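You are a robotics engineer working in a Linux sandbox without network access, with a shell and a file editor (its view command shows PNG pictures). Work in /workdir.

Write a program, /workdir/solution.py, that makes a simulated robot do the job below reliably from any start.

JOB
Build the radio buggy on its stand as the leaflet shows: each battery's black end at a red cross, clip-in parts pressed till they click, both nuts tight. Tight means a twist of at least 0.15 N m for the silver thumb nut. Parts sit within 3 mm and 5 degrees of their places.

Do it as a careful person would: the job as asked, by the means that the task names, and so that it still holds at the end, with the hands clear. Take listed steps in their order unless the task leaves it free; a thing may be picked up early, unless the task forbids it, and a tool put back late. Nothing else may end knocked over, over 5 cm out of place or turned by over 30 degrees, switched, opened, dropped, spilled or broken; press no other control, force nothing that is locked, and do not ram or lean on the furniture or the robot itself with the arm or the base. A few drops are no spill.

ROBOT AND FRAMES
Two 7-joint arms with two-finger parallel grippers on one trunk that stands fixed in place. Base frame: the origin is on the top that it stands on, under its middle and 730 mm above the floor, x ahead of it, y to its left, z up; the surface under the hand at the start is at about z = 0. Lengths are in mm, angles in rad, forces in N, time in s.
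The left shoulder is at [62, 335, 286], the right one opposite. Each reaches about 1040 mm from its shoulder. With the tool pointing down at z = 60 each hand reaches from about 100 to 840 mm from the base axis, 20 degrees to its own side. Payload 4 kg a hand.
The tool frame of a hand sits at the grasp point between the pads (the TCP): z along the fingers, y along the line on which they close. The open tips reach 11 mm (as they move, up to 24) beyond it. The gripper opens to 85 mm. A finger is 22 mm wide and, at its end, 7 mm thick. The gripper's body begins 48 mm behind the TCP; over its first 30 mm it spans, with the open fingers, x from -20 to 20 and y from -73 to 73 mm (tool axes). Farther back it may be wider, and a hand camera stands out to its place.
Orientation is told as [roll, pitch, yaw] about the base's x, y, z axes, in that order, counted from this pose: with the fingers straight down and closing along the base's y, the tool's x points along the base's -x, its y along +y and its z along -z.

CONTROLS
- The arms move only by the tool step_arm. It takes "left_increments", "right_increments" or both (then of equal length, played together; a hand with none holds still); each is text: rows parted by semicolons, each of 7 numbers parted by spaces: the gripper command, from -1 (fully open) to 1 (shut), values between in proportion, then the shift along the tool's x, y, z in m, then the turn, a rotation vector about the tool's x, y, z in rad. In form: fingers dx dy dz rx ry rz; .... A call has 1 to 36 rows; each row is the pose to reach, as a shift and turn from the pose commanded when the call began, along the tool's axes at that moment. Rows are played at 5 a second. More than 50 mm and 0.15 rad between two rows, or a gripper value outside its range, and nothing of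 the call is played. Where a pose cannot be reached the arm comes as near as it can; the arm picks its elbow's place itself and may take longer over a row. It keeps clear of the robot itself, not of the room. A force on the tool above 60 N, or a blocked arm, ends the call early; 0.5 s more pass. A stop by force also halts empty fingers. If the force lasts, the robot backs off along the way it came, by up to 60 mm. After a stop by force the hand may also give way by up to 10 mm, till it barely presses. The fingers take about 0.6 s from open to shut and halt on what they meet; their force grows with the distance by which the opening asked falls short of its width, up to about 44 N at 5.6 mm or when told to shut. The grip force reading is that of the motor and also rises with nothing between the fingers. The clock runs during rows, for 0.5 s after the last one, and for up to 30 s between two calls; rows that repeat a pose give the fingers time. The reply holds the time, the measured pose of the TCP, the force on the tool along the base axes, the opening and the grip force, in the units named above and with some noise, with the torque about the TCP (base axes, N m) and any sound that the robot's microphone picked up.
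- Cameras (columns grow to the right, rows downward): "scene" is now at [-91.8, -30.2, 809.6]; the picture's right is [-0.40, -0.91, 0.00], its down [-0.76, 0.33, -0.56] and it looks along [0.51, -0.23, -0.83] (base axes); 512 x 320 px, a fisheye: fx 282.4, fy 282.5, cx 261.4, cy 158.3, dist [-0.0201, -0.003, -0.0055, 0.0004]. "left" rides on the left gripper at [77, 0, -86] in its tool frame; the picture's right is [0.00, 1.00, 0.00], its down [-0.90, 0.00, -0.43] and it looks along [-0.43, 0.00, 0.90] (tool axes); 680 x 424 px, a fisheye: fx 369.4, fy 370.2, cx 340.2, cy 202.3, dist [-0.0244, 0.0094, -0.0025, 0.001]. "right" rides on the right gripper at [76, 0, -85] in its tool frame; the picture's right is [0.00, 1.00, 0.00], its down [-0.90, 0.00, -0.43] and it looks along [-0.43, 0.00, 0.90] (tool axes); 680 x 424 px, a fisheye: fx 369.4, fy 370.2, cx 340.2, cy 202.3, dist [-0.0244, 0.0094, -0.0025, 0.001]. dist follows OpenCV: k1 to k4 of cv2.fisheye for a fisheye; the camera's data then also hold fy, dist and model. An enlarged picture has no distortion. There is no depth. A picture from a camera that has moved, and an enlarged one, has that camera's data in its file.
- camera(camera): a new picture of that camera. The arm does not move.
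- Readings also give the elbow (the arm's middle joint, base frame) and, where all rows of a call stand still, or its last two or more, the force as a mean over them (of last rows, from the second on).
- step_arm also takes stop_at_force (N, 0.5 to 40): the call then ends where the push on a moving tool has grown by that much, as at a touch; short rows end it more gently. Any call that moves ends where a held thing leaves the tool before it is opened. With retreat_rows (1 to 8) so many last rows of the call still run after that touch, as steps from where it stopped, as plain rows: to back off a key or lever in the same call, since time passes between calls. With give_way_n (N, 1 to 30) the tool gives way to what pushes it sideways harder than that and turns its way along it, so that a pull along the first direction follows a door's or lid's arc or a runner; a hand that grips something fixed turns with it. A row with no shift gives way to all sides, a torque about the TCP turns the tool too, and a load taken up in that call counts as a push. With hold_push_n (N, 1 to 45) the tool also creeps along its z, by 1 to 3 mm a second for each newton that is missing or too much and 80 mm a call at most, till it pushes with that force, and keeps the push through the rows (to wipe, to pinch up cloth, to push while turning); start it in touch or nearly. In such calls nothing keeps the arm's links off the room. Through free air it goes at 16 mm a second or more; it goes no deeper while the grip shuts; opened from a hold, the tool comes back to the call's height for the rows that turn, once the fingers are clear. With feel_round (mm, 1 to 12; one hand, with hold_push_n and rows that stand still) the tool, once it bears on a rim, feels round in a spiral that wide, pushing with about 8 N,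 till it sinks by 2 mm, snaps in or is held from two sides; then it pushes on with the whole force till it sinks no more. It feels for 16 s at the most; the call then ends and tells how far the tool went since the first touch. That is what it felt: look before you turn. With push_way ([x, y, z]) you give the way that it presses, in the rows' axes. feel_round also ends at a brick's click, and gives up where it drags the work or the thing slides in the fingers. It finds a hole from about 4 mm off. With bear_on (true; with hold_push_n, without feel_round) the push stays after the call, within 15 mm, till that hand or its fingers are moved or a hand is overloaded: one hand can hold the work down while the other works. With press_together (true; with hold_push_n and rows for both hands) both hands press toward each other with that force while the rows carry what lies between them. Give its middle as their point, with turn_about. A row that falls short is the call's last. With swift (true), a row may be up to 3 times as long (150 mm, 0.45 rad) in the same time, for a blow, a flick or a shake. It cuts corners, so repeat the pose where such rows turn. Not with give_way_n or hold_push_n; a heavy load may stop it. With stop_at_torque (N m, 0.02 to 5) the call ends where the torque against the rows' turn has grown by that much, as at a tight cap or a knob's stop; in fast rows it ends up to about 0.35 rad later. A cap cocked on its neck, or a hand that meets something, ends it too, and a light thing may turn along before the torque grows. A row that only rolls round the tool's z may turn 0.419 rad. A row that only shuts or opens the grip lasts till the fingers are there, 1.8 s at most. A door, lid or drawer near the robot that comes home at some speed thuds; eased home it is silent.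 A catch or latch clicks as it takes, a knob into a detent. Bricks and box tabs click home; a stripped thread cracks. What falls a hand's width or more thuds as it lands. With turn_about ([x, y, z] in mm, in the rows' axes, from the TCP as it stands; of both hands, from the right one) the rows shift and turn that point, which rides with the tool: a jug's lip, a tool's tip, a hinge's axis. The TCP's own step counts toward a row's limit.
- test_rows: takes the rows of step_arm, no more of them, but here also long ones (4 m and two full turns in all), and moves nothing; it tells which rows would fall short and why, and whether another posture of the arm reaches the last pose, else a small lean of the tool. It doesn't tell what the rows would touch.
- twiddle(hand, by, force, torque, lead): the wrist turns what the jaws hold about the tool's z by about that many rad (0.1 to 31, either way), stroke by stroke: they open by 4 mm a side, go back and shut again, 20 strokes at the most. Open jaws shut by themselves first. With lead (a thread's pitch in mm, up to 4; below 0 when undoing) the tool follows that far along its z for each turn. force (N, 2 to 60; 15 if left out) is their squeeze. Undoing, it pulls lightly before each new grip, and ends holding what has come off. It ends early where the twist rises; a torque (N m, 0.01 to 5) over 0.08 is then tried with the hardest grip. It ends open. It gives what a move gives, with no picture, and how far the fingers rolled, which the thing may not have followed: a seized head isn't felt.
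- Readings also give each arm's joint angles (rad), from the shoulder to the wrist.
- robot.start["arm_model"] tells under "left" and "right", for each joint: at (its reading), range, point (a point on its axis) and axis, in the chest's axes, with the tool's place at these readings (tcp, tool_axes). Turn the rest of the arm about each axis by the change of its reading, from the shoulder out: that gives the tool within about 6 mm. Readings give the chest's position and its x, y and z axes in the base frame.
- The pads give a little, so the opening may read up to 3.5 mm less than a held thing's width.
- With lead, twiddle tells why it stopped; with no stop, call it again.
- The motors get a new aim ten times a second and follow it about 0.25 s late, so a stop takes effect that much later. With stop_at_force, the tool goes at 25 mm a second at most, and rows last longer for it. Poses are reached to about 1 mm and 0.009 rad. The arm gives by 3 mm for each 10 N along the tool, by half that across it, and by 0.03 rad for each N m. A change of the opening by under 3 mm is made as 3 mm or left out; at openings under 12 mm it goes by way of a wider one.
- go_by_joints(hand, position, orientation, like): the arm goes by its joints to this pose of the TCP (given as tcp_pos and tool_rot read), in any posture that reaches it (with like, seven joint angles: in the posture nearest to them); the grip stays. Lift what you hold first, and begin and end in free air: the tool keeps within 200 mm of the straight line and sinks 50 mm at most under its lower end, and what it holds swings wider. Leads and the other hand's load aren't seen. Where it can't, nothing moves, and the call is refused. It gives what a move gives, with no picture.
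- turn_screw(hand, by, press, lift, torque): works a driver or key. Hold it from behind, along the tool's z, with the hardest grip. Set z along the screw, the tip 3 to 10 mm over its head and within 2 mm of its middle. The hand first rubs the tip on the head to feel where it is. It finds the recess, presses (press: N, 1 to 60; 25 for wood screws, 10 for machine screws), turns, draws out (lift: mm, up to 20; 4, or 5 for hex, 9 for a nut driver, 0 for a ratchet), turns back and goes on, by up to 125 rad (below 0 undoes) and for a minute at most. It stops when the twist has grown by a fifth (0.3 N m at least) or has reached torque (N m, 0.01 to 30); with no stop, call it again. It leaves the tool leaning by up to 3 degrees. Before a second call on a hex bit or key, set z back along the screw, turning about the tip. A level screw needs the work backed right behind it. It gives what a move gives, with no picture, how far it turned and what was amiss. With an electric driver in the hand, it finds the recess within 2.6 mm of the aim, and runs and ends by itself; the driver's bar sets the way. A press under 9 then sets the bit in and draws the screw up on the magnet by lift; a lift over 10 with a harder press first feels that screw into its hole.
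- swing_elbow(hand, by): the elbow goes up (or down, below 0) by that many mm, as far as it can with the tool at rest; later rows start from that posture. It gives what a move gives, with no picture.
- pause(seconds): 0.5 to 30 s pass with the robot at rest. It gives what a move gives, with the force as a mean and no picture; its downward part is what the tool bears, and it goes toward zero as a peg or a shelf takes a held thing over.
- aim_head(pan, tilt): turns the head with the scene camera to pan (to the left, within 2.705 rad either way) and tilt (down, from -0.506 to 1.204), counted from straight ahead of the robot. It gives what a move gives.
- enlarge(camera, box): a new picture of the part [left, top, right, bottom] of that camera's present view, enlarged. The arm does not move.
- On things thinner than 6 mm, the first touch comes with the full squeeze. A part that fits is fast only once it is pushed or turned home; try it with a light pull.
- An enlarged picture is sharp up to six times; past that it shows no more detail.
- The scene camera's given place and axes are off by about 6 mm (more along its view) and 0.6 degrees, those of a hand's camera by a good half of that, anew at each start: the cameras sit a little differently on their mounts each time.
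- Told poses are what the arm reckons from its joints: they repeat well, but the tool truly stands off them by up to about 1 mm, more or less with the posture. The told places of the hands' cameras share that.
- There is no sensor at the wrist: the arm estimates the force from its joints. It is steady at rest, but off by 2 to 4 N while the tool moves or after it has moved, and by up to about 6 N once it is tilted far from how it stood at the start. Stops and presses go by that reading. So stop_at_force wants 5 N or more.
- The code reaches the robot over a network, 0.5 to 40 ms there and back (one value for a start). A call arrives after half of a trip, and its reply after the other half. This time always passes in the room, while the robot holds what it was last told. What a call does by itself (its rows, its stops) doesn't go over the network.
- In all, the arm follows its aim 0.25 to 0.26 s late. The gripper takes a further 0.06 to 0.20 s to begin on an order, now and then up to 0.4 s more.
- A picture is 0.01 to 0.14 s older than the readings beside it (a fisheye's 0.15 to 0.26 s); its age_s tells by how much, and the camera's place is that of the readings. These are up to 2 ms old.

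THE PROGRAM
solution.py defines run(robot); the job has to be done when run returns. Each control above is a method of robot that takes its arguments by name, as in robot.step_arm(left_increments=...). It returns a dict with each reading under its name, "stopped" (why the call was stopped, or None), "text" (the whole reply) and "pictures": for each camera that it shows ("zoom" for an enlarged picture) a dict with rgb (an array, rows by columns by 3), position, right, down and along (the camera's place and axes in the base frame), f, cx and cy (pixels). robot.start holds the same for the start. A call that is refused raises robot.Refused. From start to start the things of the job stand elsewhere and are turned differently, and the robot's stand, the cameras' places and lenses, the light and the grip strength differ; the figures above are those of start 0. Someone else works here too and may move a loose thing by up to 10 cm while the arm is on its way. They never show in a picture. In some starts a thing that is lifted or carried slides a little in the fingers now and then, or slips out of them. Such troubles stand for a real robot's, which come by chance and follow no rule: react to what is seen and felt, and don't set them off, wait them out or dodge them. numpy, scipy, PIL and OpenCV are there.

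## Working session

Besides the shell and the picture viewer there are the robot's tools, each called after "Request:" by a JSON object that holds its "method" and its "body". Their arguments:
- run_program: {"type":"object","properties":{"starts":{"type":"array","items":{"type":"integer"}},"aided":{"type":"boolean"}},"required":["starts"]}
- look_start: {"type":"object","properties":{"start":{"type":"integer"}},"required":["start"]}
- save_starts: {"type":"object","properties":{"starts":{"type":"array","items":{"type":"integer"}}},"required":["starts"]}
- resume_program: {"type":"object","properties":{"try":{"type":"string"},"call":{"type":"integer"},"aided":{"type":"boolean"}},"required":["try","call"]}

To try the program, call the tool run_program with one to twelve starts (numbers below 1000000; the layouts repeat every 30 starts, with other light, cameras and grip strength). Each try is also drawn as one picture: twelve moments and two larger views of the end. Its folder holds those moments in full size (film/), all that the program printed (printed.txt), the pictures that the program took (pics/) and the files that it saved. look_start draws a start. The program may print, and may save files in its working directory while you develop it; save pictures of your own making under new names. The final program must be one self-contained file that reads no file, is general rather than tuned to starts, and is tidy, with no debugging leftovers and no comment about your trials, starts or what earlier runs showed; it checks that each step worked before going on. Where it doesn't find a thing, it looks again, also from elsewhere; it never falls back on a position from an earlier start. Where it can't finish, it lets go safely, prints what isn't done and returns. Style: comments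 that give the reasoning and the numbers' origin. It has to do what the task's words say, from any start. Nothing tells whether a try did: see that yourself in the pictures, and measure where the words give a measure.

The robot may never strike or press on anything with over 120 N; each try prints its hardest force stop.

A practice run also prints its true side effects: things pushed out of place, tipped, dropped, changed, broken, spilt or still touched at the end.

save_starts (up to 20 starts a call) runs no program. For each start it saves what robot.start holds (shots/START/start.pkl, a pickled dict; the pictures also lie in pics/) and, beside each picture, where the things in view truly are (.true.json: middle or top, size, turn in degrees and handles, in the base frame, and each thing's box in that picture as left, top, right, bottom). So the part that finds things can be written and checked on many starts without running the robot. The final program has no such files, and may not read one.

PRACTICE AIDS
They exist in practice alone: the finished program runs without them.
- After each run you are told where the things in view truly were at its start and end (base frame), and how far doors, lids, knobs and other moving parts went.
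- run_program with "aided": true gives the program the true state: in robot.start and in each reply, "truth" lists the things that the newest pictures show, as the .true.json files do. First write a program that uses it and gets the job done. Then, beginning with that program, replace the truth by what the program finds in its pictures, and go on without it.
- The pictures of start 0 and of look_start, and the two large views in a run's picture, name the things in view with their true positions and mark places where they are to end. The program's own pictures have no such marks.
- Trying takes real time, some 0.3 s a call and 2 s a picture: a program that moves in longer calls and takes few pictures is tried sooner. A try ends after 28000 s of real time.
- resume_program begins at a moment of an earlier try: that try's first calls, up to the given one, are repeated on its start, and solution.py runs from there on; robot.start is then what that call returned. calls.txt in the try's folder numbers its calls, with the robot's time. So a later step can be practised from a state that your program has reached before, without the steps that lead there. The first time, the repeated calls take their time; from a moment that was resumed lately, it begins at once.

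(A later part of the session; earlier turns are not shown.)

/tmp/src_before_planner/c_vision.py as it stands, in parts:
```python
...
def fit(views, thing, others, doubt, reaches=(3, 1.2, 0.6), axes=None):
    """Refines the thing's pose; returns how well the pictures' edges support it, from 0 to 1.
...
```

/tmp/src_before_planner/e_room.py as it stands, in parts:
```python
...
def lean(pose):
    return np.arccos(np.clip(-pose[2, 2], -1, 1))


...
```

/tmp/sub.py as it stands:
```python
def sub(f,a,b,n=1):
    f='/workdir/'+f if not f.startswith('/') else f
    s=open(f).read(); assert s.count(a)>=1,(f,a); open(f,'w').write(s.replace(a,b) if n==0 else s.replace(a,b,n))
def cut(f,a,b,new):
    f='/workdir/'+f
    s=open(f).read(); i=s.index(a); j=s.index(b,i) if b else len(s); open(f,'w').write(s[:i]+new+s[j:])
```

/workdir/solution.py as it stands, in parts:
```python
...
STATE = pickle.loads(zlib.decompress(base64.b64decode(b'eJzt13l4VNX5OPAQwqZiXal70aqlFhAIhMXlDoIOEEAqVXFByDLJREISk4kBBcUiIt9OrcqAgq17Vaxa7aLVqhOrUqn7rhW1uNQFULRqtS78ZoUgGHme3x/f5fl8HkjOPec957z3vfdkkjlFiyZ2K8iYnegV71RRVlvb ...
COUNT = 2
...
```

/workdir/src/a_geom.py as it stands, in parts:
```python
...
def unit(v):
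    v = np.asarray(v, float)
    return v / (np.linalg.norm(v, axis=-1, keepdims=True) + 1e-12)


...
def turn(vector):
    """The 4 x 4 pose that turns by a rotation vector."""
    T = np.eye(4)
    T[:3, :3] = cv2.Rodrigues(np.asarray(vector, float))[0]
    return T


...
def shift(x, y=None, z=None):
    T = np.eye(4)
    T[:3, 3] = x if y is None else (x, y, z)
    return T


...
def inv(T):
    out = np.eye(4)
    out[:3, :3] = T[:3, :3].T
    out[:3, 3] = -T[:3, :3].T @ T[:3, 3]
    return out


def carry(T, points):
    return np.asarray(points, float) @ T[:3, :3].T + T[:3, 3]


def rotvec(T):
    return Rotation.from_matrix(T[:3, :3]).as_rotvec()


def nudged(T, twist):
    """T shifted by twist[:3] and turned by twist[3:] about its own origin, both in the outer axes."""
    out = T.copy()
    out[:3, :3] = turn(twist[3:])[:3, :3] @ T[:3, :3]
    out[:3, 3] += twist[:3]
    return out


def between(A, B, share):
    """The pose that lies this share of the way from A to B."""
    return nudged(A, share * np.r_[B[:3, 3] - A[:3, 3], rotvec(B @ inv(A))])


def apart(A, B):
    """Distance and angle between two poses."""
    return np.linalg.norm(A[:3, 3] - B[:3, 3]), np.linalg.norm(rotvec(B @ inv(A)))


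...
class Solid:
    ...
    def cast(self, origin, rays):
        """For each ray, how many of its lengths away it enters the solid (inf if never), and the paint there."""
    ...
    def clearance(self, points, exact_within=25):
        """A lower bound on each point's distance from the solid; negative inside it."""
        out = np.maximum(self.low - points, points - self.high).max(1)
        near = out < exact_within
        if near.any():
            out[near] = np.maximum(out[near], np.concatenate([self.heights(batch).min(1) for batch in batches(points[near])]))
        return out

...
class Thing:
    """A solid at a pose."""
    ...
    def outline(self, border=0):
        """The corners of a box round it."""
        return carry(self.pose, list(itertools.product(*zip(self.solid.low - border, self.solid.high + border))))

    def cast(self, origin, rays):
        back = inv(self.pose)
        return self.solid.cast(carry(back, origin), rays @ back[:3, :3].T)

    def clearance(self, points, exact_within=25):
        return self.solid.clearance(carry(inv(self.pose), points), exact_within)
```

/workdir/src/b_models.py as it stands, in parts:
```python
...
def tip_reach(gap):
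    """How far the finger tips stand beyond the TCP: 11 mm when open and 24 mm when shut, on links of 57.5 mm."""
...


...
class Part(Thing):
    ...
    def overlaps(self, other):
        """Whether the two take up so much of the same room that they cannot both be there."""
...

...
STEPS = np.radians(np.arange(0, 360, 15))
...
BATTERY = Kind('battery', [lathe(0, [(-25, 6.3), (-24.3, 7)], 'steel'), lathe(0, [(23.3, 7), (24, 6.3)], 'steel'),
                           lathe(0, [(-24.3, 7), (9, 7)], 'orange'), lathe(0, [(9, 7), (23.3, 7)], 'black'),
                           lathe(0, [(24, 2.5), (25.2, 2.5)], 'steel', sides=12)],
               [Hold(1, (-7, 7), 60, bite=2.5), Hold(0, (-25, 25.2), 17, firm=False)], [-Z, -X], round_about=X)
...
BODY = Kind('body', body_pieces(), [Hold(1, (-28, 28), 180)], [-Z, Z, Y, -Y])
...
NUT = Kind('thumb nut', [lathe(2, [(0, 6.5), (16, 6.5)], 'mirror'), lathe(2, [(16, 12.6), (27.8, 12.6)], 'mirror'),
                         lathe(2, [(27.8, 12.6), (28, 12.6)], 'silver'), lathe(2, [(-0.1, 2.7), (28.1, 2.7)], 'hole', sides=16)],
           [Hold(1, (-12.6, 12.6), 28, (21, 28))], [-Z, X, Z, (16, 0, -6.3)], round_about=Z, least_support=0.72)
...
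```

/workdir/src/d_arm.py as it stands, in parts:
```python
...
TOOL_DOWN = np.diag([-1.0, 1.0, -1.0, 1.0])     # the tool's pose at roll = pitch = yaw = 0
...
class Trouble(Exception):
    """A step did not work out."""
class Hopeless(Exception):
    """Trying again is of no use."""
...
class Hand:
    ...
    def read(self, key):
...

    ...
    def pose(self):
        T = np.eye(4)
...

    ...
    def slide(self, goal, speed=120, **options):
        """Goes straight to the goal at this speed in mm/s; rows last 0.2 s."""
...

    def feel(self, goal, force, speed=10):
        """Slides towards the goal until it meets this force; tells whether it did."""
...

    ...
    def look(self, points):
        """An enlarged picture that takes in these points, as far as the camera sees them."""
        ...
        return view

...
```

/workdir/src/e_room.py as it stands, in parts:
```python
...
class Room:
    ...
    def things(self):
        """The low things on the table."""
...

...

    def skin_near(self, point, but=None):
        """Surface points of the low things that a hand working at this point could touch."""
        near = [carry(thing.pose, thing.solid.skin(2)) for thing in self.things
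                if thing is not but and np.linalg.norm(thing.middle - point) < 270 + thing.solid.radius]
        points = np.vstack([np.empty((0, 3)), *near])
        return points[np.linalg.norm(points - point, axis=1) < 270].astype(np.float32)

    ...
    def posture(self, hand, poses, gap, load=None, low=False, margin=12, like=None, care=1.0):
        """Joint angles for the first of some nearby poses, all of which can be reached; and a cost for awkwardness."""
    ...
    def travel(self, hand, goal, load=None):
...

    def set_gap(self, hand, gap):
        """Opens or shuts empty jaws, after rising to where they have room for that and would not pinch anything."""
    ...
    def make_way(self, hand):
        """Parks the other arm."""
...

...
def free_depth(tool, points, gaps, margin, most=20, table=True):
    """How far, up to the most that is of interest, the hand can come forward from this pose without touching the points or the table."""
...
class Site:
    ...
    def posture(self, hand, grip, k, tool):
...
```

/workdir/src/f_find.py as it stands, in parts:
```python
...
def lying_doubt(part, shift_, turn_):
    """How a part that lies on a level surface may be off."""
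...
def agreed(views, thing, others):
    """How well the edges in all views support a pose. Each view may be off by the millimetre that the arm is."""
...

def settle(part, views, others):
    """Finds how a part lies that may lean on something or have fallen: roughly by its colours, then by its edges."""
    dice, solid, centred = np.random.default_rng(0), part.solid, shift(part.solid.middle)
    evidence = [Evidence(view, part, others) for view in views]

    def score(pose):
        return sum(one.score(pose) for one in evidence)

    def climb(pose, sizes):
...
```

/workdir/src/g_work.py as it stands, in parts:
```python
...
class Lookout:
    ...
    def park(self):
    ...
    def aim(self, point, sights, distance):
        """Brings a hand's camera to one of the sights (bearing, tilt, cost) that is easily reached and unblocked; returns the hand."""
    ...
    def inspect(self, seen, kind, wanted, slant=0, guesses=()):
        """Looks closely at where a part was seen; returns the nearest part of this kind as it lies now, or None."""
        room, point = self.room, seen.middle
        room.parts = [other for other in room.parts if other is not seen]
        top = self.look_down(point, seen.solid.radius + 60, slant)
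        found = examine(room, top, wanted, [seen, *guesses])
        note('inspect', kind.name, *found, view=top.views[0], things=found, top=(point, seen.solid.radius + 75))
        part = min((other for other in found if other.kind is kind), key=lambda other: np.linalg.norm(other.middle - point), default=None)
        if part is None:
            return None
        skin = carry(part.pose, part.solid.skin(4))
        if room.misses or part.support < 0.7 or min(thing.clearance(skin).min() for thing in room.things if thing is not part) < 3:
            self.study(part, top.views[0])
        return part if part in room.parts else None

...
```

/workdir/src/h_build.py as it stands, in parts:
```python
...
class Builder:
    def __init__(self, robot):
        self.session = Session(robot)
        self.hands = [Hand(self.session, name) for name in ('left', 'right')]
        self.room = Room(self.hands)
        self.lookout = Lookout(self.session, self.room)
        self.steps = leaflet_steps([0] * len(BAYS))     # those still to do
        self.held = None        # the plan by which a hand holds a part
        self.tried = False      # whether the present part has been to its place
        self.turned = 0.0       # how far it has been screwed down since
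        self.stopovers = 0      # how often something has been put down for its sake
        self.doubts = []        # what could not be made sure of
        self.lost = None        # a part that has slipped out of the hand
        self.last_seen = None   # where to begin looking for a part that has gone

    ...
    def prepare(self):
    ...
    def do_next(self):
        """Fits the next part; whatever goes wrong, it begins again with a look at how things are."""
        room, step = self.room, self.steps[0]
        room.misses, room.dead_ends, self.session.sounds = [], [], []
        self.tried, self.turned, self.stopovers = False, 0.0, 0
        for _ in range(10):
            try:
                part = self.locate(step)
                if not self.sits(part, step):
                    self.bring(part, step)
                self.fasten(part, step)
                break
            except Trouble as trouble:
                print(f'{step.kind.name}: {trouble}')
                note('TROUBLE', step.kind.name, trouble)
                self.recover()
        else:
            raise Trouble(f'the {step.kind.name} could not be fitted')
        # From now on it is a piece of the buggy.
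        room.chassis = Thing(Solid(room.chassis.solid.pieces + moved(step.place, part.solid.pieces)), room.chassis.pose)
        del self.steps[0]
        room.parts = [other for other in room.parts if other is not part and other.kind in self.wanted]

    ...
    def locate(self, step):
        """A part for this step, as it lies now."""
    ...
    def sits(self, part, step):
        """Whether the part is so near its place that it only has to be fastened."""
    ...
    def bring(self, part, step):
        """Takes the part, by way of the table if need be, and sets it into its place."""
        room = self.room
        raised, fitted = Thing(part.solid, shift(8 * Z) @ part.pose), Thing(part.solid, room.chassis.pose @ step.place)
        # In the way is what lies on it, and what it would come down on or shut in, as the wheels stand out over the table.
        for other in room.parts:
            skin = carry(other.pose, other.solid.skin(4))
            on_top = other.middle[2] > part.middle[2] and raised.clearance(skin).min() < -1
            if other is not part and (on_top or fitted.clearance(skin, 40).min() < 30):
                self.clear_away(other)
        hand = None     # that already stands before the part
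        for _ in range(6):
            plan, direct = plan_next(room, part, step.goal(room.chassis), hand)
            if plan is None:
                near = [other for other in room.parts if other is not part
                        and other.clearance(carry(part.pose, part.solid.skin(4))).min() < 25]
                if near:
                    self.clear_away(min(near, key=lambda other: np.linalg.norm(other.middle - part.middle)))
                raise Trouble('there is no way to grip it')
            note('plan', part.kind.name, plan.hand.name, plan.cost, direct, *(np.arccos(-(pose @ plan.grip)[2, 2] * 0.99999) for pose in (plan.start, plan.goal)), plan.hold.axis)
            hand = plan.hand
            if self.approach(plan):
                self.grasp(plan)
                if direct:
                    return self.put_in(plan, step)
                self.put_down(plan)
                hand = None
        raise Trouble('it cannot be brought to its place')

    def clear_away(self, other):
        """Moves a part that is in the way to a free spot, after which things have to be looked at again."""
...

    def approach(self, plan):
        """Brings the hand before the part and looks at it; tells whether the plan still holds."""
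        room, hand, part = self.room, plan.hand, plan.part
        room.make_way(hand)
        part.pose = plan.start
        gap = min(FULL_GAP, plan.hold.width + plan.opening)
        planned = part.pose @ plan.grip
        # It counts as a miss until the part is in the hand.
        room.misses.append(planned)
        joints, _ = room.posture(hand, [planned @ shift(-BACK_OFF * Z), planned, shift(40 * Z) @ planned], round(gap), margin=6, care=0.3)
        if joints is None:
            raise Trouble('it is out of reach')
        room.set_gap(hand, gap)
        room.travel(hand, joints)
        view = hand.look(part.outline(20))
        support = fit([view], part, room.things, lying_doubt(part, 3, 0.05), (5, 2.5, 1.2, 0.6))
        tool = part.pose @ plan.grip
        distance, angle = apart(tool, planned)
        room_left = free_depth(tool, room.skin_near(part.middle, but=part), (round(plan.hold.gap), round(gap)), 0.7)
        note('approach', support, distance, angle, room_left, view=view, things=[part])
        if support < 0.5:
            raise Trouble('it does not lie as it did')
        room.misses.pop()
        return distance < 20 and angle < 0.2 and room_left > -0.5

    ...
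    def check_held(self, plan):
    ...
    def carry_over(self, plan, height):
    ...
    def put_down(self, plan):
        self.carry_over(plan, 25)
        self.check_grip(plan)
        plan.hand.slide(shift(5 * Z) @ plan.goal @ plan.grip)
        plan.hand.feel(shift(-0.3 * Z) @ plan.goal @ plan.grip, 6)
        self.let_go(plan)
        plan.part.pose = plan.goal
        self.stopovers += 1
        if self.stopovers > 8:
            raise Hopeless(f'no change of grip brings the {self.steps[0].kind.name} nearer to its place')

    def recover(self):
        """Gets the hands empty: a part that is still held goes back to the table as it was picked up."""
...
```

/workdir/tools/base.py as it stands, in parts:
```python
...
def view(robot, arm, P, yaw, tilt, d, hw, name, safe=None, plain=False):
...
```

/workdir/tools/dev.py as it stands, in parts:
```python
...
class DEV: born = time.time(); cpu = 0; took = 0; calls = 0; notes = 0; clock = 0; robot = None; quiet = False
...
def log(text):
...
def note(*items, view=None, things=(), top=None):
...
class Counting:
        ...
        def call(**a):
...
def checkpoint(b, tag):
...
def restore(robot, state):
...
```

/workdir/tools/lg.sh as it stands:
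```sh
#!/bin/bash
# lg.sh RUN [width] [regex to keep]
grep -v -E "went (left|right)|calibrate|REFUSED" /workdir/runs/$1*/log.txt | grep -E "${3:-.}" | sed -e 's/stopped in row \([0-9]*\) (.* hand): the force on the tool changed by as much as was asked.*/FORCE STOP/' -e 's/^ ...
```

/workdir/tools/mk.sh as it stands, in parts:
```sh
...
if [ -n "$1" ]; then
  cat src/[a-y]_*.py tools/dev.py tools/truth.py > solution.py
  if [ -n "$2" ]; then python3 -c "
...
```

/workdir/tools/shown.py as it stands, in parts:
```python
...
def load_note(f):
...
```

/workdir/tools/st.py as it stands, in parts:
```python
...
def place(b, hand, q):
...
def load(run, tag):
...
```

```bash
cd /workdir && cat > /tmp/ed.py <<'E'
exec(open('/tmp/sub.py').read())
cut('src/g_work.py','        skin = carry(part.pose, part.solid.skin(4))\n        if room.misses',None,'''        if room.misses or part.support < 0.7 or room.touching(part, 3):
            self.study(part, top.views[0])
        return part if part in room.parts else None

    def study(self, part, view):
        """Looks from more sides at a part and those that it may lean on, as one view does not tell how high they are or how they lean.

        What proves false is struck off.
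        """
        room, views = self.room, [view]
        heap = [part, *(other for other in room.touching(part, 8) if other in room.parts)]
        fixed = [thing for thing in room.things if thing not in heap]
        skin = carry(part.pose, part.solid.skin(4))
        note('study', *heap, view=view, things=heap)
        while len(views) < 4:
            sights = []
            for bearing in STEPS[::2]:
                line = np.array([0.68 * np.cos(bearing), 0.68 * np.sin(bearing), -0.73])
                eye = part.middle - 230 * line
                hidden = np.any([thing.cast(eye, skin - eye)[0] < 0.97 for thing in fixed], axis=0).mean()
                alike = max(line @ unit(part.middle - view.pose[:3, 3]) for view in views)
                sights += [(bearing, tilt, 4 * hidden + 3 * (0.75 - tilt) + 8 * alike) for tilt in (0.75, 0.5)]
            views.append(self.aim(part.middle, sights, 230).look(np.vstack([one.outline(30) for one in heap])))
            note('study+', view=views[-1], things=heap)
            if len(views) == 2 and all(one.support > 0.7 and lies_level(one, views, room.things) for one in heap):
                note('settle level', part)
                return
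        room.parts = [other for other in room.parts if other not in heap]
        # The clearest comes first, and nothing else is then seen in its place.
        for one in sorted(heap, key=lambda one: -one.support):
            before = one.pose  #DEV
            settle(one, views, room.things)
            note('settle', one, np.degrees(rotvec(one.pose @ inv(before))), view=views[-1], things=[one])
            if one.support > one.kind.least_support + 0.05 and not any(one.overlaps(other) for other in room.parts):
                room.parts.append(one)
''')
sub('src/f_find.py','''def settle(part''','''def lies_level(part, views, others):
    """Whether all views bear out that the part lies level, as it was taken to; if so, they refine its pose."""
    others = [thing for thing in others if thing is not part]
    level = Thing(part.solid, part.pose)
    fit(views, level, others, lying_doubt(part, 2, 0.05))
    if min(agreed([view], level, others) for view in views) < 0.82:
        return False
    part.pose = level.pose
    return True


def settle(part''')
sub('src/e_room.py','''    def skin_near(''','''    def touching(self, part, within):
        """The other things that come this near to the part, the nearest first."""
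        skin = carry(part.pose, part.solid.skin(4))
        gaps = {thing: thing.clearance(skin, within).min() for thing in self.things if thing is not part}
        return sorted((thing for thing in gaps if gaps[thing] < within), key=gaps.get)

    def skin_near(''')
sub('src/h_build.py','''                near = [other for other in room.parts if other is not part
                        and other.clearance(carry(part.pose, part.solid.skin(4))).min() < 25]
                if near:
                    self.clear_away(min(near, key=lambda other: np.linalg.norm(other.middle - part.middle)))
''','''                for other in room.touching(part, 25):
                    if other in room.parts:
                        self.clear_away(other)
''')
sub('tools/dev.py','> 3600','> 5400')
E
python3 /tmp/ed.py
cat > tools/main_fault.py <<'E'

class Faulty(Builder):
    drops = {}
    def put_in(self, plan, step):
        k = 15 - len(self.steps)
        if self.drops.get(k):
            self.drops[k] -= 1
            dice = np.random.default_rng(int(abs(self.room.chassis.pose[0, 3]) * 1000) + DEV.calls)
            goal = plan.goal
            for _ in range(8):
                off = self.room.chassis.pose[:3, :3] @ (dice.uniform(-45, 45), dice.uniform(-30, 30), 0)
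                plan.goal = nudged(goal, np.r_[off, 0, 0, dice.uniform(-0.5, 0.5)])
                h = step.entry + 22 - step.let_go
                while h < 120 and self.room.chassis.clearance(carry(shift(h * Z) @ plan.goal, plan.part.solid.skin(4))).min() < 12: h += 5
                try: self.carry_over(plan, h + 10); break
                except Trouble: pass
            hand = plan.hand
            note('DROP', step.kind.name, (hand.pose @ inv(plan.grip))[:3, 3])
            hand.set_gap(max(hand.gap, plan.hold.width) + 14); self.session.call('pause', seconds=1)
            hand.slide(shift(30 * Z) @ hand.pose); hand.set_gap(0)
            self.check_held(plan)
        return Builder.put_in(self, plan, step)

def run(robot):
    try:
        if STATE is None:
            b = Builder(Counting(robot)); DEV.room = b.room
            b.prepare()
            note('parts', len(b.room.parts))
            checkpoint(b, '0')
        else:
            b = restore(robot, STATE)
        b.__class__ = Faulty
        dice = np.random.default_rng(int(abs(b.room.chassis.pose[0, 3]) * 1000))
        b.drops = DROPS(dice); log('DROPS %s' % b.drops)
        for _ in range(COUNT):
            if b.steps:
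                try: b.do_next()
                except (Trouble, Hopeless) as e:
                    log('TROUBLE GIVEN UP %s %s' % (b.steps[0].kind.name, e)); print('GIVEN UP', b.steps[0].kind.name)
                    if b.steps[0].kind in (BODY, NUT) or 15 - len(b.steps) < 5: raise
                    b.recover(); del b.steps[0]
                checkpoint(b, str(15 - len(b.steps)))
        if COUNT and not b.steps: b.lookout.park(); print('built')
    except Exception:
        log(traceback.format_exc()); print(traceback.format_exc()[-150:])
def DROPS(dice): return {5: 1, 6: 1, 7: 1, int(dice.choice([8, 9])): 1, int(dice.choice([13, 14, 11, 12])): 1}
E
COUNT=2 tools/mk.sh tools/main_dev.py runs/037_start47/state_6.pkl
```

```text
resume at call 339
```

Request:
{"method": "resume_program", "body": {"try": "037_start47", "call": 383}}

```text
start 47: the program ran to its end; ended at 2952 s after 313 calls; force stops 0; side effects: none; picture: runs/039_start47/film.png
truly, at the start (base frame, mm): geared rear axle middle [235.0, 28.0, 24.0], turned -80.0 degrees; plain front axle middle [127.0, 150.0, 24.0], turned -91.0 degrees; buggy body middle [143.0, -479.0, 16.0], turned -90.0 degrees; toy motor middle [51.0, 249.0, 8.0], turned -49.0 degrees; gearbox cover middle [214.0, 363.0, 14.0], turned -64.0 degrees; axle clamp middle [410.0, 291.0, 11.0], turned 74.0 degrees; orange battery middle [247.0, 116.0, 7.0], turned 126.0 degrees; orange battery middle [367.0, 10.0, 13.0], turned 88.0 degrees; orange battery middle [310.0, -126.0, 7.0], turned -169.0 degrees; radio receiver middle [291.0, -230.0, 9.0], turned 122.0 degrees; buggy bumper middle [-48.0, -341.0, 7.0], turned -168.0 degrees; silver thumb nut middle [340.0, -382.0, 24.0], turned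 86.0 degrees; silver thumb nut middle [480.0, -479.0, 14.0], turned 63.0 degrees; buggy aerial middle [350.0, -445.0, 58.0], turned -90.0 degrees; buggy wing middle [284.0, -472.0, 12.0], turned 170.0 degrees; buggy leaflet middle [502.0, -189.0, 133.0], turned -88.0 degrees
truly, at the end (base frame, mm): geared rear axle middle [211.0, -68.0, 45.0], turned -90.0 degrees; plain front axle middle [210.0, -233.0, 45.0], turned -90.0 degrees; buggy body middle [143.0, -479.0, 16.0], turned -90.0 degrees; gearbox cover middle [211.0, -74.0, 47.0], turned -90.0 degrees; axle clamp middle [210.0, -232.0, 44.0], turned -90.0 degrees; orange battery middle [216.0, -130.0, 46.0], turned -106.0 degrees; orange battery middle [193.0, -142.0, 39.0], turned -91.0 degrees; orange battery middle [229.0, -142.0, 46.0], turned -104.0 degrees; radio receiver middle [340.0, -190.0, 9.0], turned 120.0 degrees; buggy bumper middle [-48.0, -341.0, 7.0], turned -168.0 degrees; silver thumb nut middle [340.0, -382.0, 24.0], turned 86.0 degrees; silver thumb nut middle [480.0, -479.0, 14.0], turned 63.0 degrees; buggy aerial middle [350.0, -445.0, 58.0], turned -90.0 degrees; buggy wing middle [284.0, -472.0, 12.0], turned 170.0 degrees; buggy chassis middle [210.0, -150.0, 54.0], turned -90.0 degrees; buggy leaflet middle [502.0, -189.0, 133.0], turned -88.0 degrees
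battery: the fingers met something
battery: there is no way to grip it
battery: there is no way to grip it
battery: there is no way to grip it
battery: there is no way to grip it
battery: there is no way to grip it
battery: there is no way to grip it
battery: there is no way to grip it
battery: there is no way to grip it
battery: there is no way to grip it
olution.py", line 1969, in do_next
    raise Trouble(f'the {step.kind.name} could not be fitted')
<run_path>.Trouble: the battery could not be fitted
```

```bash
cd /workdir; tools/lg.sh 039_start47 150 | grep -v 'study+' | head -70
```

```text
344 inspect battery
346 search [251.58 127.65 0.] 756
350 search [191.58 -142.35 0.] 683 receiver(340,-190,8)0.85 battery(224,-119,38)0.80
352 inspect battery battery(215,-132,39)0.60
352 study battery(215,-132,39)0.60
361 settle battery(228,-142,44)0.83 [19.87 60.52 6.82]
361 plan battery right 0.10 True 0.07 0.00 1
367 approach 0.96 1.01 0.00 0.85
369 <step_arm> FORCE STOP
369 grasp True 28.00 14 [0.31 0.02 -11.47] [-0.4 0.7 2.3]
371 TROUBLE battery the fingers met something
374 inspect battery battery(229,-142,39)0.92 battery(219,-116,38)0.78
374 study battery(229,-142,39)0.92 battery(219,-116,38)0.78
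380 settle battery(229,-142,45)0.81 [-2.18 -13.03 -0.02]
380 settle battery(215,-129,46)0.86 [-70.39 47.09 -149.05]
382 inspect battery battery(229,-143,38)0.93 battery(216,-129,46)0.93
382 study battery(216,-129,46)0.93 battery(229,-143,38)0.93
388 settle battery(229,-143,44)0.84 [3.56 10.14 0.02]
388 settle battery(216,-130,46)0.87 [-0.77 0.24 0.25]
390 inspect battery battery(228,-143,39)0.92 battery(215,-130,46)0.90
390 study battery(228,-143,39)0.92 battery(215,-130,46)0.90
396 settle battery(228,-142,45)0.82 [6.12 21.04 0.77]
396 settle battery(215,-130,46)0.87 [-1.39 -5.73 -2.08]
398 inspect battery battery(229,-143,38)0.93 battery(215,-130,46)0.92
398 study battery(215,-130,46)0.92 battery(229,-143,38)0.93
404 settle battery(228,-142,44)0.84 [-20.01 -85.66 -0.44]
404 settle battery(215,-130,46)0.87 [2.38 10.69 4.7]
404 TROUBLE battery there is no way to grip it
406 inspect battery battery(228,-142,39)0.91 battery(215,-129,46)0.92
406 study battery(228,-142,39)0.91 battery(215,-129,46)0.92
412 settle battery(229,-142,45)0.83 [-37.11 -78.99 -13.35]
412 settle battery(215,-129,46)0.86 [-2.06 -73.03 -14.06]
414 inspect battery battery(229,-143,39)0.91 battery(216,-130,46)0.92
414 study battery(229,-143,39)0.91 battery(216,-130,46)0.92
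420 settle battery(229,-142,45)0.83 [34.6 147.57 29.19]
420 settle battery(216,-130,46)0.88 [8.52 -41.08 -8.54]
422 inspect battery battery(230,-143,38)0.92 battery(216,-130,46)0.92
422 study battery(216,-130,46)0.92 battery(230,-143,38)0.92
428 settle battery(228,-142,44)0.81 [-38.42 -90.52 -16.12]
428 settle battery(215,-130,46)0.85 [9.32 -37.09 -6.96]
428 TROUBLE battery there is no way to grip it
430 inspect battery battery(229,-143,39)0.92 battery(215,-130,46)0.91
430 study battery(229,-143,39)0.92 battery(215,-130,46)0.91
436 settle battery(229,-142,45)0.82 [-2.51 -14.65 -0.31]
436 settle battery(215,-129,46)0.87 [3.06 10.22 4.11]
438 inspect battery battery(229,-142,38)0.93 battery(216,-129,46)0.93
438 study battery(216,-129,46)0.93 battery(229,-142,38)0.93
444 settle battery(228,-142,44)0.84 [-26.44 -30.04 -3.45]
444 settle battery(215,-129,46)0.87 [-11.22 -97.02 -17.96]
446 inspect battery battery(229,-142,39)0.91 battery(215,-129,46)0.91
446 study battery(229,-142,39)0.91 battery(215,-129,46)0.91
452 settle battery(229,-142,45)0.82 [-9.49 -40.36 0.12]
452 settle battery(216,-129,46)0.86 [18. 56.43 21.13]
454 inspect battery battery(229,-142,38)0.92 battery(215,-129,46)0.92
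454 study battery(215,-129,46)0.92 battery(229,-142,38)0.92
460 settle battery(228,-142,44)0.84 [41.5 162.29 32.64]
460 settle battery(215,-129,46)0.88 [36.46 74.6 12.81]
460 TROUBLE battery there is no way to grip it
462 inspect battery battery(228,-143,39)0.93 battery(215,-130,46)0.90
462 study battery(228,-143,39)0.93 battery(215,-130,46)0.90
468 settle battery(228,-142,44)0.83 [-8.48 -37.24 0.18]
468 settle battery(215,-130,46)0.90 [-15.3 -51.37 -18.87]
470 inspect battery battery(229,-143,38)0.93 battery(216,-130,46)0.92
470 study battery(216,-130,46)0.92 battery(229,-143,38)0.93
476 settle battery(228,-142,44)0.85 [-11.34 -52.15 -0.02]
476 settle battery(215,-130,46)0.88 [-0.95 -2.42 -0.22]
478 inspect battery battery(229,-142,39)0.92 battery(216,-129,45)0.90
478 study battery(229,-142,39)0.92 battery(216,-129,45)0.90
484 settle battery(228,-142,45)0.83 [-4.63 -24.67 0.64]
484 settle battery(216,-129,46)0.87 [-2.1 -8.45 -3.37]
```

```bash
cd /workdir && ls -l --time-style=full-iso runs/038_start47 runs/039_start47 | grep -E "calls.txt|log.txt|n03[457]|n040|n042" | awk '{print $7,$9}' | head -30; cat > /tmp/t1.py <<'E'
import sys; sys.argv=['x']
exec(open('/workdir/tools/shown.py').read())
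import time,cProfile,pstats
fs=sorted(glob.glob('/workdir/runs/039*/n03[78]*.pkl'))
vs=[load_note(f) for f in fs]
for f,v in zip(fs,vs): print(f[-14:],v.text[:60])
views=[v for v in vs if v.text.startswith('study')][:4]
th=views[0].things[1]; p=Part(BATTERY,th.pose); others=[t for t in views[0].room if t.solid is not BATTERY.solid]
for t in others: t.solid.skin(2)
pr=cProfile.Profile(); pr.enable(); settle(p,views,others); pr.disable(); print(p.middle,p.support)
pstats.Stats(pr).sort_stats('cumtime').print_stats(12)
E
OMP_NUM_THREADS=1 python3 /tmp/t1.py 2>&1 | cut -c1-150 | tail -42
```

```text
00:00:00.000000000 calls.txt
13:26:29.723951020 log.txt
13:02:24.548209563 n0344_1.pkl
13:02:33.178082739 n0347_2.pkl
13:02:49.528054934 n0351_3.pkl
13:02:49.533491834 n0351_4.pkl
13:02:55.852339187 n0353_5.pkl
13:02:58.361326178 n0355_6.pkl
13:03:49.481372181 n0371_13.pkl
13:04:03.564384081 n0371_14.pkl
13:04:19.002920581 n0377_15.pkl
13:05:20.329979446 n0401_22.pkl
13:05:20.332981256 n0401_23.pkl
13:05:25.787904824 n0403_24.pkl
13:05:27.998924689 n0405_25.pkl
13:05:31.973357632 n0407_26.pkl
13:05:44.511898174 n0407_27.pkl
13:06:59.780709258 n0421_32.pkl
13:06:59.784051768 n0421_33.pkl
13:07:05.537406995 n0423_34.pkl
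13:07:08.006131168 n0425_35.pkl
13:07:12.449325673 n0427_36.pkl
13:07:26.975508137 n0427_37.pkl
00:00:00.000000000 calls.txt
14:47:01.708127625 log.txt
13:29:58.340024379 n0344_1.pkl
13:30:07.333868253 n0346_2.pkl
13:30:23.779142463 n0350_3.pkl
13:30:36.367213783 n0352_4.pkl
13:30:36.371862813 n0352_5.pkl
7/n0374_11.pkl inspect battery battery(229,-142,39)0.92 battery(219,-116,38
7/n0374_12.pkl study battery(229,-142,39)0.92 battery(219,-116,38)0.78
7/n0376_13.pkl study+
7/n0378_14.pkl study+
7/n0380_15.pkl study+
7/n0380_16.pkl settle battery(229,-142,45)0.81 [ -2.18 -13.03  -0.02]
7/n0380_17.pkl settle battery(215,-129,46)0.86 [ -70.39   47.09 -149.05]
7/n0382_18.pkl inspect battery battery(229,-143,38)0.93 battery(216,-129,46
7/n0382_19.pkl study battery(216,-129,46)0.93 battery(229,-143,38)0.93
7/n0384_20.pkl study+
7/n0386_21.pkl study+
7/n0388_22.pkl study+
7/n0388_23.pkl settle battery(229,-143,44)0.84 [ 3.56 10.14  0.02]
7/n0388_24.pkl settle battery(216,-130,46)0.87 [-0.77  0.24  0.25]
Traceback (most recent call last):
  File "/tmp/t1.py", line 10, in <module>
    pr=cProfile.Profile(); pr.enable(); settle(p,views,others); pr.disable(); print(p.middle,p.support)
                                        ~~~~~~^^^^^^^^^^^^^^^^
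  File "<string>", line 1693, in settle
NameError: name 'DBG' is not defined
```

```bash
cd /workdir && cat > /tmp/ed.py <<'E'
exec(open('/tmp/sub.py').read())
sub('src/h_build.py','''                for other in room.touching(part, 25):
                    if other in room.parts:
                        self.clear_away(other)
                raise Trouble('there is no way to grip it')
''','''                for other in room.touching(part, 25):
                    if other in room.parts and other.kind is not part.kind:
                        self.clear_away(other)
                self.shove(part)
                raise Trouble('there was no way to grip it')
''')
sub('src/h_build.py','''    def approach(self, plan):''','''    def shove(self, part):
        """Pushes a part that cannot be gripped sideways with shut fingers, so that it comes to lie otherwise."""
        room = self.room
        self.count_detour()
        hand, joints, start, end = plan_shove(room, part)
        room.make_way(hand)
        room.set_gap(hand, 0)
        room.travel(hand, joints)
        room.misses.append(start)
        # Much more than this would tip the chassis out of its stand.
        if not hand.feel(start, 6, speed=25):
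            hand.feel(end, 7)
        note('shoved', start[:3, 3], end[:3, 3], hand.pose[:3, 3], hand.read('ft_force'))
        hand.slide(shift(50 * Z) @ between(hand.pose, start, 0.1), speed=60)

    def count_detour(self):
        self.detours += 1
        if self.detours > 8:
            raise Hopeless(f'moving things about brings the {self.steps[0].kind.name} no nearer to its place')

    def approach(self, plan):''')
sub('src/h_build.py','''        self.stopovers += 1
        if self.stopovers > 8:
            raise Hopeless(f'no change of grip brings the {self.steps[0].kind.name} nearer to its place')
''','''        self.count_detour()
''')
sub('src/h_build.py',"self.stopovers = 0      # how often something has been put down for its sake","self.detours = 0        # how often something has been put down or pushed for its sake")
sub('src/h_build.py',"self.turned, self.stopovers =","self.turned, self.detours =")
sub('src/h_build.py','''                part = self.locate(step)
                if not self.sits(part, step):
''','''                part = self.locate(step)
                # A battery may have fallen into another bay; they can be filled in any order.
                step = next((other for other in self.steps if other.kind is step.kind and self.sits(part, other)), self.steps[0])
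                if not self.sits(part, step):
''')
sub('src/h_build.py','''        del self.steps[0]
''','''        self.steps.remove(step)
        for other in self.steps:
            if other.kind is step.kind:     # beside the middle battery, the fingers have as little room as in its bay
                other.let_go = max(other.let_go, step.let_go)
''')
open('/workdir/src/e_room.py','a').write('''

def plan_shove(room, part):
    """A hand with its posture over the place where its shut fingers begin to push the part, and their first and last pose."""
    own, near, found = carry(part.pose, part.solid.skin(2)), room.skin_near(part.middle), []
    fixed = [room.chassis, *room.racks]
    fixed_skin = np.vstack([carry(thing.pose, thing.solid.skin(2)) for thing in fixed])
    for yaw, side in itertools.product(STEPS[::2], (0, -0.7, 0.7)):
        # The fingers go along the lane's y, from 8 mm before the part until they have moved it by 25 mm.
        lane = shift(part.middle * (1, 1, 0)) @ turn(Z * yaw) @ shift(side * part.solid.radius * X)
        met = carry(inv(lane), own)
        met = met[np.abs(met[:, 0]) < 11]
        if not len(met):
            continue
        tools = [lane @ shift(0, met[:, 1].min() - 15 + y, met[:, 2].max() + tip_reach(0)) @ TOOL_DOWN for y in np.linspace(0, 33, 5)]
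        depths = np.minimum.accumulate([free_depth(tool, fixed_skin if k else near, [0], 1) for k, tool in enumerate(tools)])
        last = 4 if depths[4] > depths[2] - 2 else 2
        start, end = (tools[k] @ shift(depths[last] * Z) for k in (0, last))
        # It is best pushed low down, towards where it has room, and not as before.
        jam = np.mean([(thing.clearance(own + 8 * lane[:3, 1] + 3 * Z) < 0).mean() for thing in room.things if thing is not part]) * len(room.things)
        tried = sum(apart(start, miss)[0] < 10 for miss in room.misses)
        if depths[last] > 2:
            found.append((10 * jam + 2 * tried + abs(side) / 2 - min(depths[last], 10) / 5 - last / 8, len(found), start, end))
    for _, _, start, end in sorted(found):
        for hand, flip in itertools.product(sorted(room.hands, key=lambda hand: np.linalg.norm(hand.pose[:3, 3] - part.middle)), (0, np.pi)):
            first, second = start @ turn(Z * flip), end @ turn(Z * flip)
            joints, _ = room.posture(hand, [shift(45 * Z) @ first, first, second], 0)
            if joints is not None:
                return hand, joints, first, second
    raise Hopeless(f'no finger can get at the {part.kind.name}')
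''')
sub('tools/dev.py','> 5400','> 4500')
E
python3 /tmp/ed.py; cat > /tmp/t2.py <<'E'
exec(open('/workdir/tools/st.py').read())
b=load('037_start47',6); room=b.room
room.parts=[p for p in room.parts if p.kind is not BATTERY]
def bat(c,yaw,tilt): return Part(BATTERY,shift(c)@turn(Z*np.radians(yaw))@turn(Y*tilt))
A=bat((229,-142,45),-104,-0.1); B=bat((215,-130,46),-106,0.25); room.parts+=[A,B]
for p in (A,B):
    for k in range(3):
        t=time.time(); h,j,s,e=plan_shove(room,p); print(h.name,s[:3,3]-tip_reach(0)*Z,e[:3,3]-s[:3,3],time.time()-t); room.misses.append(s)
E
OMP_NUM_THREADS=1 python3 /tmp/t2.py
```

```text
right [ 249.4  -106.72   44.91] [-16.5  -28.58   0.  ] 4.1606667041778564
left [ 209.11 -176.51   44.9 ] [16.5  28.58  0.  ] 0.7534036636352539
left [ 228.98 -181.99   44.9 ] [ 0. 33.  0.] 0.7501382827758789
left [ 195.16 -164.41   46.93] [16.5  28.58  0.  ] 0.7001919746398926
left [ 183.75 -148.12   46.94] [28.58 16.5   0.  ] 0.7067751884460449
left [ 214.97 -169.65   55.32] [ 0. 33.  0.] 0.7334792613983154
```

```bash
cd /workdir && python3 - <<'E'
exec(open('/tmp/sub.py').read())
sub('src/e_room.py',"jam = np.mean([(thing.clearance(own + 8 * lane[:3, 1] + 3 * Z) < 0).mean() for thing in room.things if thing is not part]) * len(room.things)","jam = sum((thing.clearance(own + 8 * lane[:3, 1] + 3 * Z) < 0).mean() for thing in room.things if thing is not part)")
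E
sed -i 's/b.recover(); del b.steps\[0\]/b.recover(); b.lost = None; del b.steps[0]/' tools/main_fault.py; tools/mk.sh tools/main_fault.py
```

```text
(no output)
```

Request:
{"method": "run_program", "body": {"starts": [30,3,5,36]}}

```text
start 30: the program ran to its end; ended at 2798 s after 941 calls; force stops 0; side effects: none; picture: runs/040_start30/film.png
truly, at the start (base frame, mm): geared rear axle middle [190.0, 74.0, 24.0], turned -95.0 degrees; plain front axle middle [224.0, 175.0, 24.0], turned -74.0 degrees; buggy body middle [208.0, -493.0, 16.0], turned 37.0 degrees; toy motor middle [392.0, 183.0, 8.0], turned -114.0 degrees; gearbox cover middle [401.0, 287.0, 14.0], turned 111.0 degrees; axle clamp middle [540.0, 205.0, 11.0], turned -139.0 degrees; orange battery middle [449.0, 225.0, 7.0], turned -21.0 degrees; orange battery middle [454.0, 120.0, 17.0], turned -178.0 degrees; orange battery middle [368.0, 13.0, 7.0], turned -48.0 degrees; radio receiver middle [221.0, -185.0, 9.0], turned 48.0 degrees; buggy bumper middle [382.0, -263.0, 7.0], turned 176.0 degrees; silver thumb nut middle [364.0, -358.0, 14.0], turned 43.0 degrees; silver thumb nut middle [545.0, -434.0, 14.0], turned -92.0 degrees; buggy aerial middle [450.0, -445.0, 58.0], turned -90.0 degrees; buggy wing middle [509.0, -514.0, 12.0], turned 87.0 degrees; buggy leaflet middle [604.0, -147.0, 133.0], turned -88.0 degrees
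truly, at the end (base frame, mm): geared rear axle middle [309.0, -68.0, 45.0], turned -90.0 degrees; plain front axle middle [310.0, -231.0, 45.0], turned -90.0 degrees; buggy body middle [309.0, -158.0, 68.0], turned -90.0 degrees; toy motor middle [308.0, -83.0, 45.0], turned -90.0 degrees; gearbox cover middle [310.0, -73.0, 47.0], turned -90.0 degrees; axle clamp middle [310.0, -231.0, 44.0], turned 90.0 degrees; orange battery middle [310.0, -141.0, 39.0], turned -91.0 degrees; orange battery middle [327.0, -141.0, 39.0], turned -90.0 degrees; orange battery middle [292.0, -141.0, 39.0], turned -90.0 degrees; radio receiver middle [310.0, -187.0, 41.0], turned -90.0 degrees; buggy bumper middle [310.0, -264.0, 39.0], turned -90.0 degrees; silver thumb nut middle [310.0, -105.0, 81.0], turned -99.0 degrees; silver thumb nut middle [310.0, -209.0, 81.0], turned 4.0 degrees; buggy aerial middle [322.0, -73.0, 114.0], turned 6.0 degrees; buggy wing middle [310.0, -39.0, 65.0], turned 90.0 degrees
front axle: the receiver was in the way
front axle: the bumper was in the way
battery: it has slipped out
battery: it has slipped out
battery: it has slipped out
battery: there was no way to grip it
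battery: there was no way to grip it
battery: there was no way to grip it
receiver: it has slipped out
receiver: there was no way to grip it
receiver: there was no way to grip it
receiver: there was no way to grip it
aerial: it has slipped out
wing: it does not go into its place
built

start 3: the program ran to its end; ended at 2966 s after 949 calls; force stops 0; side effects: none; picture: runs/040_start3/film.png
truly, at the start (base frame, mm): geared rear axle middle [175.0, 179.0, 24.0], turned -58.0 degrees; plain front axle middle [287.0, 374.0, 24.0], turned -89.0 degrees; buggy body middle [251.0, -243.0, 16.0], turned 26.0 degrees; toy motor middle [287.0, 290.0, 8.0], turned -71.0 degrees; gearbox cover middle [130.0, 425.0, 14.0], turned 117.0 degrees; axle clamp middle [345.0, 448.0, 11.0], turned -95.0 degrees; orange battery middle [526.0, 398.0, 7.0], turned 42.0 degrees; orange battery middle [619.0, 310.0, 7.0], turned 34.0 degrees; orange battery middle [415.0, 272.0, 17.0], turned 175.0 degrees; radio receiver middle [513.0, -261.0, 9.0], turned 8.0 degrees; buggy bumper middle [136.0, -26.0, 7.0], turned -149.0 degrees; silver thumb nut middle [385.0, -81.0, 14.0], turned 60.0 degrees; silver thumb nut middle [488.0, -121.0, 14.0], turned -131.0 degrees; buggy aerial middle [450.0, -245.0, 58.0], turned -90.0 degrees; buggy wing middle [443.0, -353.0, 16.0], turned -112.0 degrees; buggy leaflet middle [624.0, 58.0, 133.0], turned -90.0 degrees
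truly, at the end (base frame, mm): geared rear axle middle [310.0, 132.0, 45.0], turned -89.0 degrees; plain front axle middle [311.0, -32.0, 45.0], turned 91.0 degrees; buggy body middle [310.0, 42.0, 68.0], turned -89.0 degrees; toy motor middle [307.0, 116.0, 45.0], turned -90.0 degrees; gearbox cover middle [309.0, 126.0, 47.0], turned 90.0 degrees; axle clamp middle [310.0, -32.0, 44.0], turned 91.0 degrees; orange battery middle [526.0, 398.0, 7.0], turned 42.0 degrees; orange battery middle [619.0, 310.0, 7.0], turned 34.0 degrees; orange battery middle [292.0, 58.0, 39.0], turned -89.0 degrees; radio receiver middle [310.0, 12.0, 41.0], turned 91.0 degrees; buggy bumper middle [311.0, -65.0, 39.0], turned -90.0 degrees; silver thumb nut middle [310.0, 94.0, 81.0], turned -119.0 degrees; silver thumb nut middle [310.0, -10.0, 81.0], turned -162.0 degrees; buggy aerial middle [322.0, 127.0, 114.0], turned -123.0 degrees; buggy wing middle [309.0, 161.0, 65.0], turned 90.0 degrees
motor: stopped (left hand): the held thing left the tool; the commanded pose is now the measured one
front axle: the thumb nut was in the way
battery: it has slipped out
GIVEN UP battery
GIVEN UP battery
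receiver: it has slipped out
receiver: stopped (left hand): the held thing left the tool; the commanded pose is now the measured one
receiver: the fingers missed it
thumb nut: it has slipped out
wing: stopped (left hand): the held thing left the tool; the commanded pose is now the measured one
built

start 5: the program ran to its end; ended at 3326 s after 1065 calls; force stops 0; side effects: none; picture: runs/040_start5/film.png
truly, at the start (base frame, mm): geared rear axle middle [188.0, -18.0, 24.0], turned -84.0 degrees; plain front axle middle [255.0, 147.0, 24.0], turned -88.0 degrees; buggy body middle [179.0, -525.0, 16.0], turned -119.0 degrees; toy motor middle [408.0, 324.0, 8.0], turned -104.0 degrees; gearbox cover middle [300.0, 261.0, 14.0], turned 107.0 degrees; axle clamp middle [79.0, 182.0, 11.0], turned -74.0 degrees; orange battery middle [393.0, 249.0, 7.0], turned 113.0 degrees; orange battery middle [302.0, 66.0, 7.0], turned 129.0 degrees; orange battery middle [429.0, 119.0, 17.0], turned 164.0 degrees; radio receiver middle [347.0, -507.0, 9.0], turned -43.0 degrees; buggy bumper middle [315.0, -384.0, 7.0], turned -162.0 degrees; silver thumb nut middle [389.0, -190.0, 14.0], turned 27.0 degrees; silver thumb nut middle [559.0, -407.0, 14.0], turned -75.0 degrees; buggy aerial middle [450.0, -445.0, 58.0], turned -90.0 degrees; buggy wing middle [476.0, -588.0, 12.0], turned -140.0 degrees; buggy leaflet middle [606.0, -118.0, 133.0], turned -92.0 degrees
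truly, at the end (base frame, mm): geared rear axle middle [310.0, -68.0, 45.0], turned -90.0 degrees; plain front axle middle [310.0, -231.0, 45.0], turned -90.0 degrees; buggy body middle [310.0, -160.0, 68.0], turned -90.0 degrees; toy motor middle [309.0, -83.0, 45.0], turned -90.0 degrees; gearbox cover middle [311.0, -73.0, 47.0], turned -90.0 degrees; axle clamp middle [310.0, -231.0, 44.0], turned -90.0 degrees; orange battery middle [310.0, -142.0, 39.0], turned -89.0 degrees; orange battery middle [293.0, -142.0, 39.0], turned -91.0 degrees; orange battery middle [328.0, -142.0, 39.0], turned -90.0 degrees; radio receiver middle [310.0, -187.0, 41.0], turned -90.0 degrees; buggy bumper middle [310.0, -264.0, 39.0], turned -90.0 degrees; silver thumb nut middle [310.0, -105.0, 81.0], turned -170.0 degrees; silver thumb nut middle [310.0, -209.0, 81.0], turned -79.0 degrees; buggy aerial middle [323.0, -75.0, 114.0], turned -90.0 degrees; buggy wing middle [311.0, -39.0, 65.0], turned 90.0 degrees
front axle: the thumb nut was in the way
battery: it has slipped out
battery: it has slipped out
battery: it has slipped out
battery: there was no way to grip it
battery: there was no way to grip it
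battery: there was no way to grip it
battery: there was no way to grip it
battery: there was no way to grip it
battery: there was no way to grip it
battery: there was no way to grip it
bumper: it has slipped out
bumper: it cannot be made out between the fingers
aerial: it has slipped out
a look at the table was left out: the left arm has no clear way
built

start 36: the program ran to its end; ended at 2413 s after 845 calls; force stops 0; side effects: none; picture: runs/040_start36/film.png
truly, at the start (base frame, mm): geared rear axle middle [141.0, -23.0, 24.0], turned -124.0 degrees; plain front axle middle [235.0, 191.0, 24.0], turned -114.0 degrees; buggy body middle [123.0, -520.0, 16.0], turned 121.0 degrees; toy motor middle [285.0, 290.0, 8.0], turned 129.0 degrees; gearbox cover middle [343.0, 155.0, 14.0], turned -167.0 degrees; axle clamp middle [402.0, -40.0, 11.0], turned 112.0 degrees; orange battery middle [364.0, 24.0, 7.0], turned 116.0 degrees; orange battery middle [561.0, 139.0, 7.0], turned -155.0 degrees; orange battery middle [439.0, 92.0, 17.0], turned -22.0 degrees; radio receiver middle [524.0, -442.0, 9.0], turned -37.0 degrees; buggy bumper middle [476.0, -239.0, 7.0], turned 33.0 degrees; silver thumb nut middle [213.0, -230.0, 14.0], turned 170.0 degrees; silver thumb nut middle [383.0, -265.0, 14.0], turned 120.0 degrees; buggy aerial middle [450.0, -445.0, 58.0], turned -90.0 degrees; buggy wing middle [315.0, -592.0, 12.0], turned -156.0 degrees; buggy leaflet middle [614.0, -150.0, 133.0], turned -90.0 degrees
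truly, at the end (base frame, mm): geared rear axle middle [309.0, -68.0, 45.0], turned -90.0 degrees; plain front axle middle [310.0, -232.0, 45.0], turned -91.0 degrees; buggy body middle [310.0, -158.0, 68.0], turned -91.0 degrees; toy motor middle [308.0, -84.0, 45.0], turned -90.0 degrees; gearbox cover middle [310.0, -74.0, 47.0], turned 90.0 degrees; axle clamp middle [310.0, -232.0, 44.0], turned 90.0 degrees; orange battery middle [292.0, -142.0, 39.0], turned -89.0 degrees; orange battery middle [310.0, -142.0, 39.0], turned -90.0 degrees; orange battery middle [327.0, -142.0, 39.0], turned -91.0 degrees; radio receiver middle [310.0, -188.0, 41.0], turned 90.0 degrees; buggy bumper middle [310.0, -265.0, 39.0], turned -91.0 degrees; silver thumb nut middle [310.0, -106.0, 81.0], turned 35.0 degrees; silver thumb nut middle [310.0, -210.0, 81.0], turned -152.0 degrees; buggy aerial middle [324.0, -74.0, 114.0], turned -30.0 degrees; buggy wing middle [309.0, -40.0, 65.0], turned 90.0 degrees
rear axle: the axle clamp was in the way
front axle: the thumb nut was in the way
battery: it has slipped out
battery: it has slipped out
battery: it has slipped out
bumper: it has slipped out
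thumb nut: it has slipped out
thumb nut: the fingers missed it
aerial: it is not in its place
built
```

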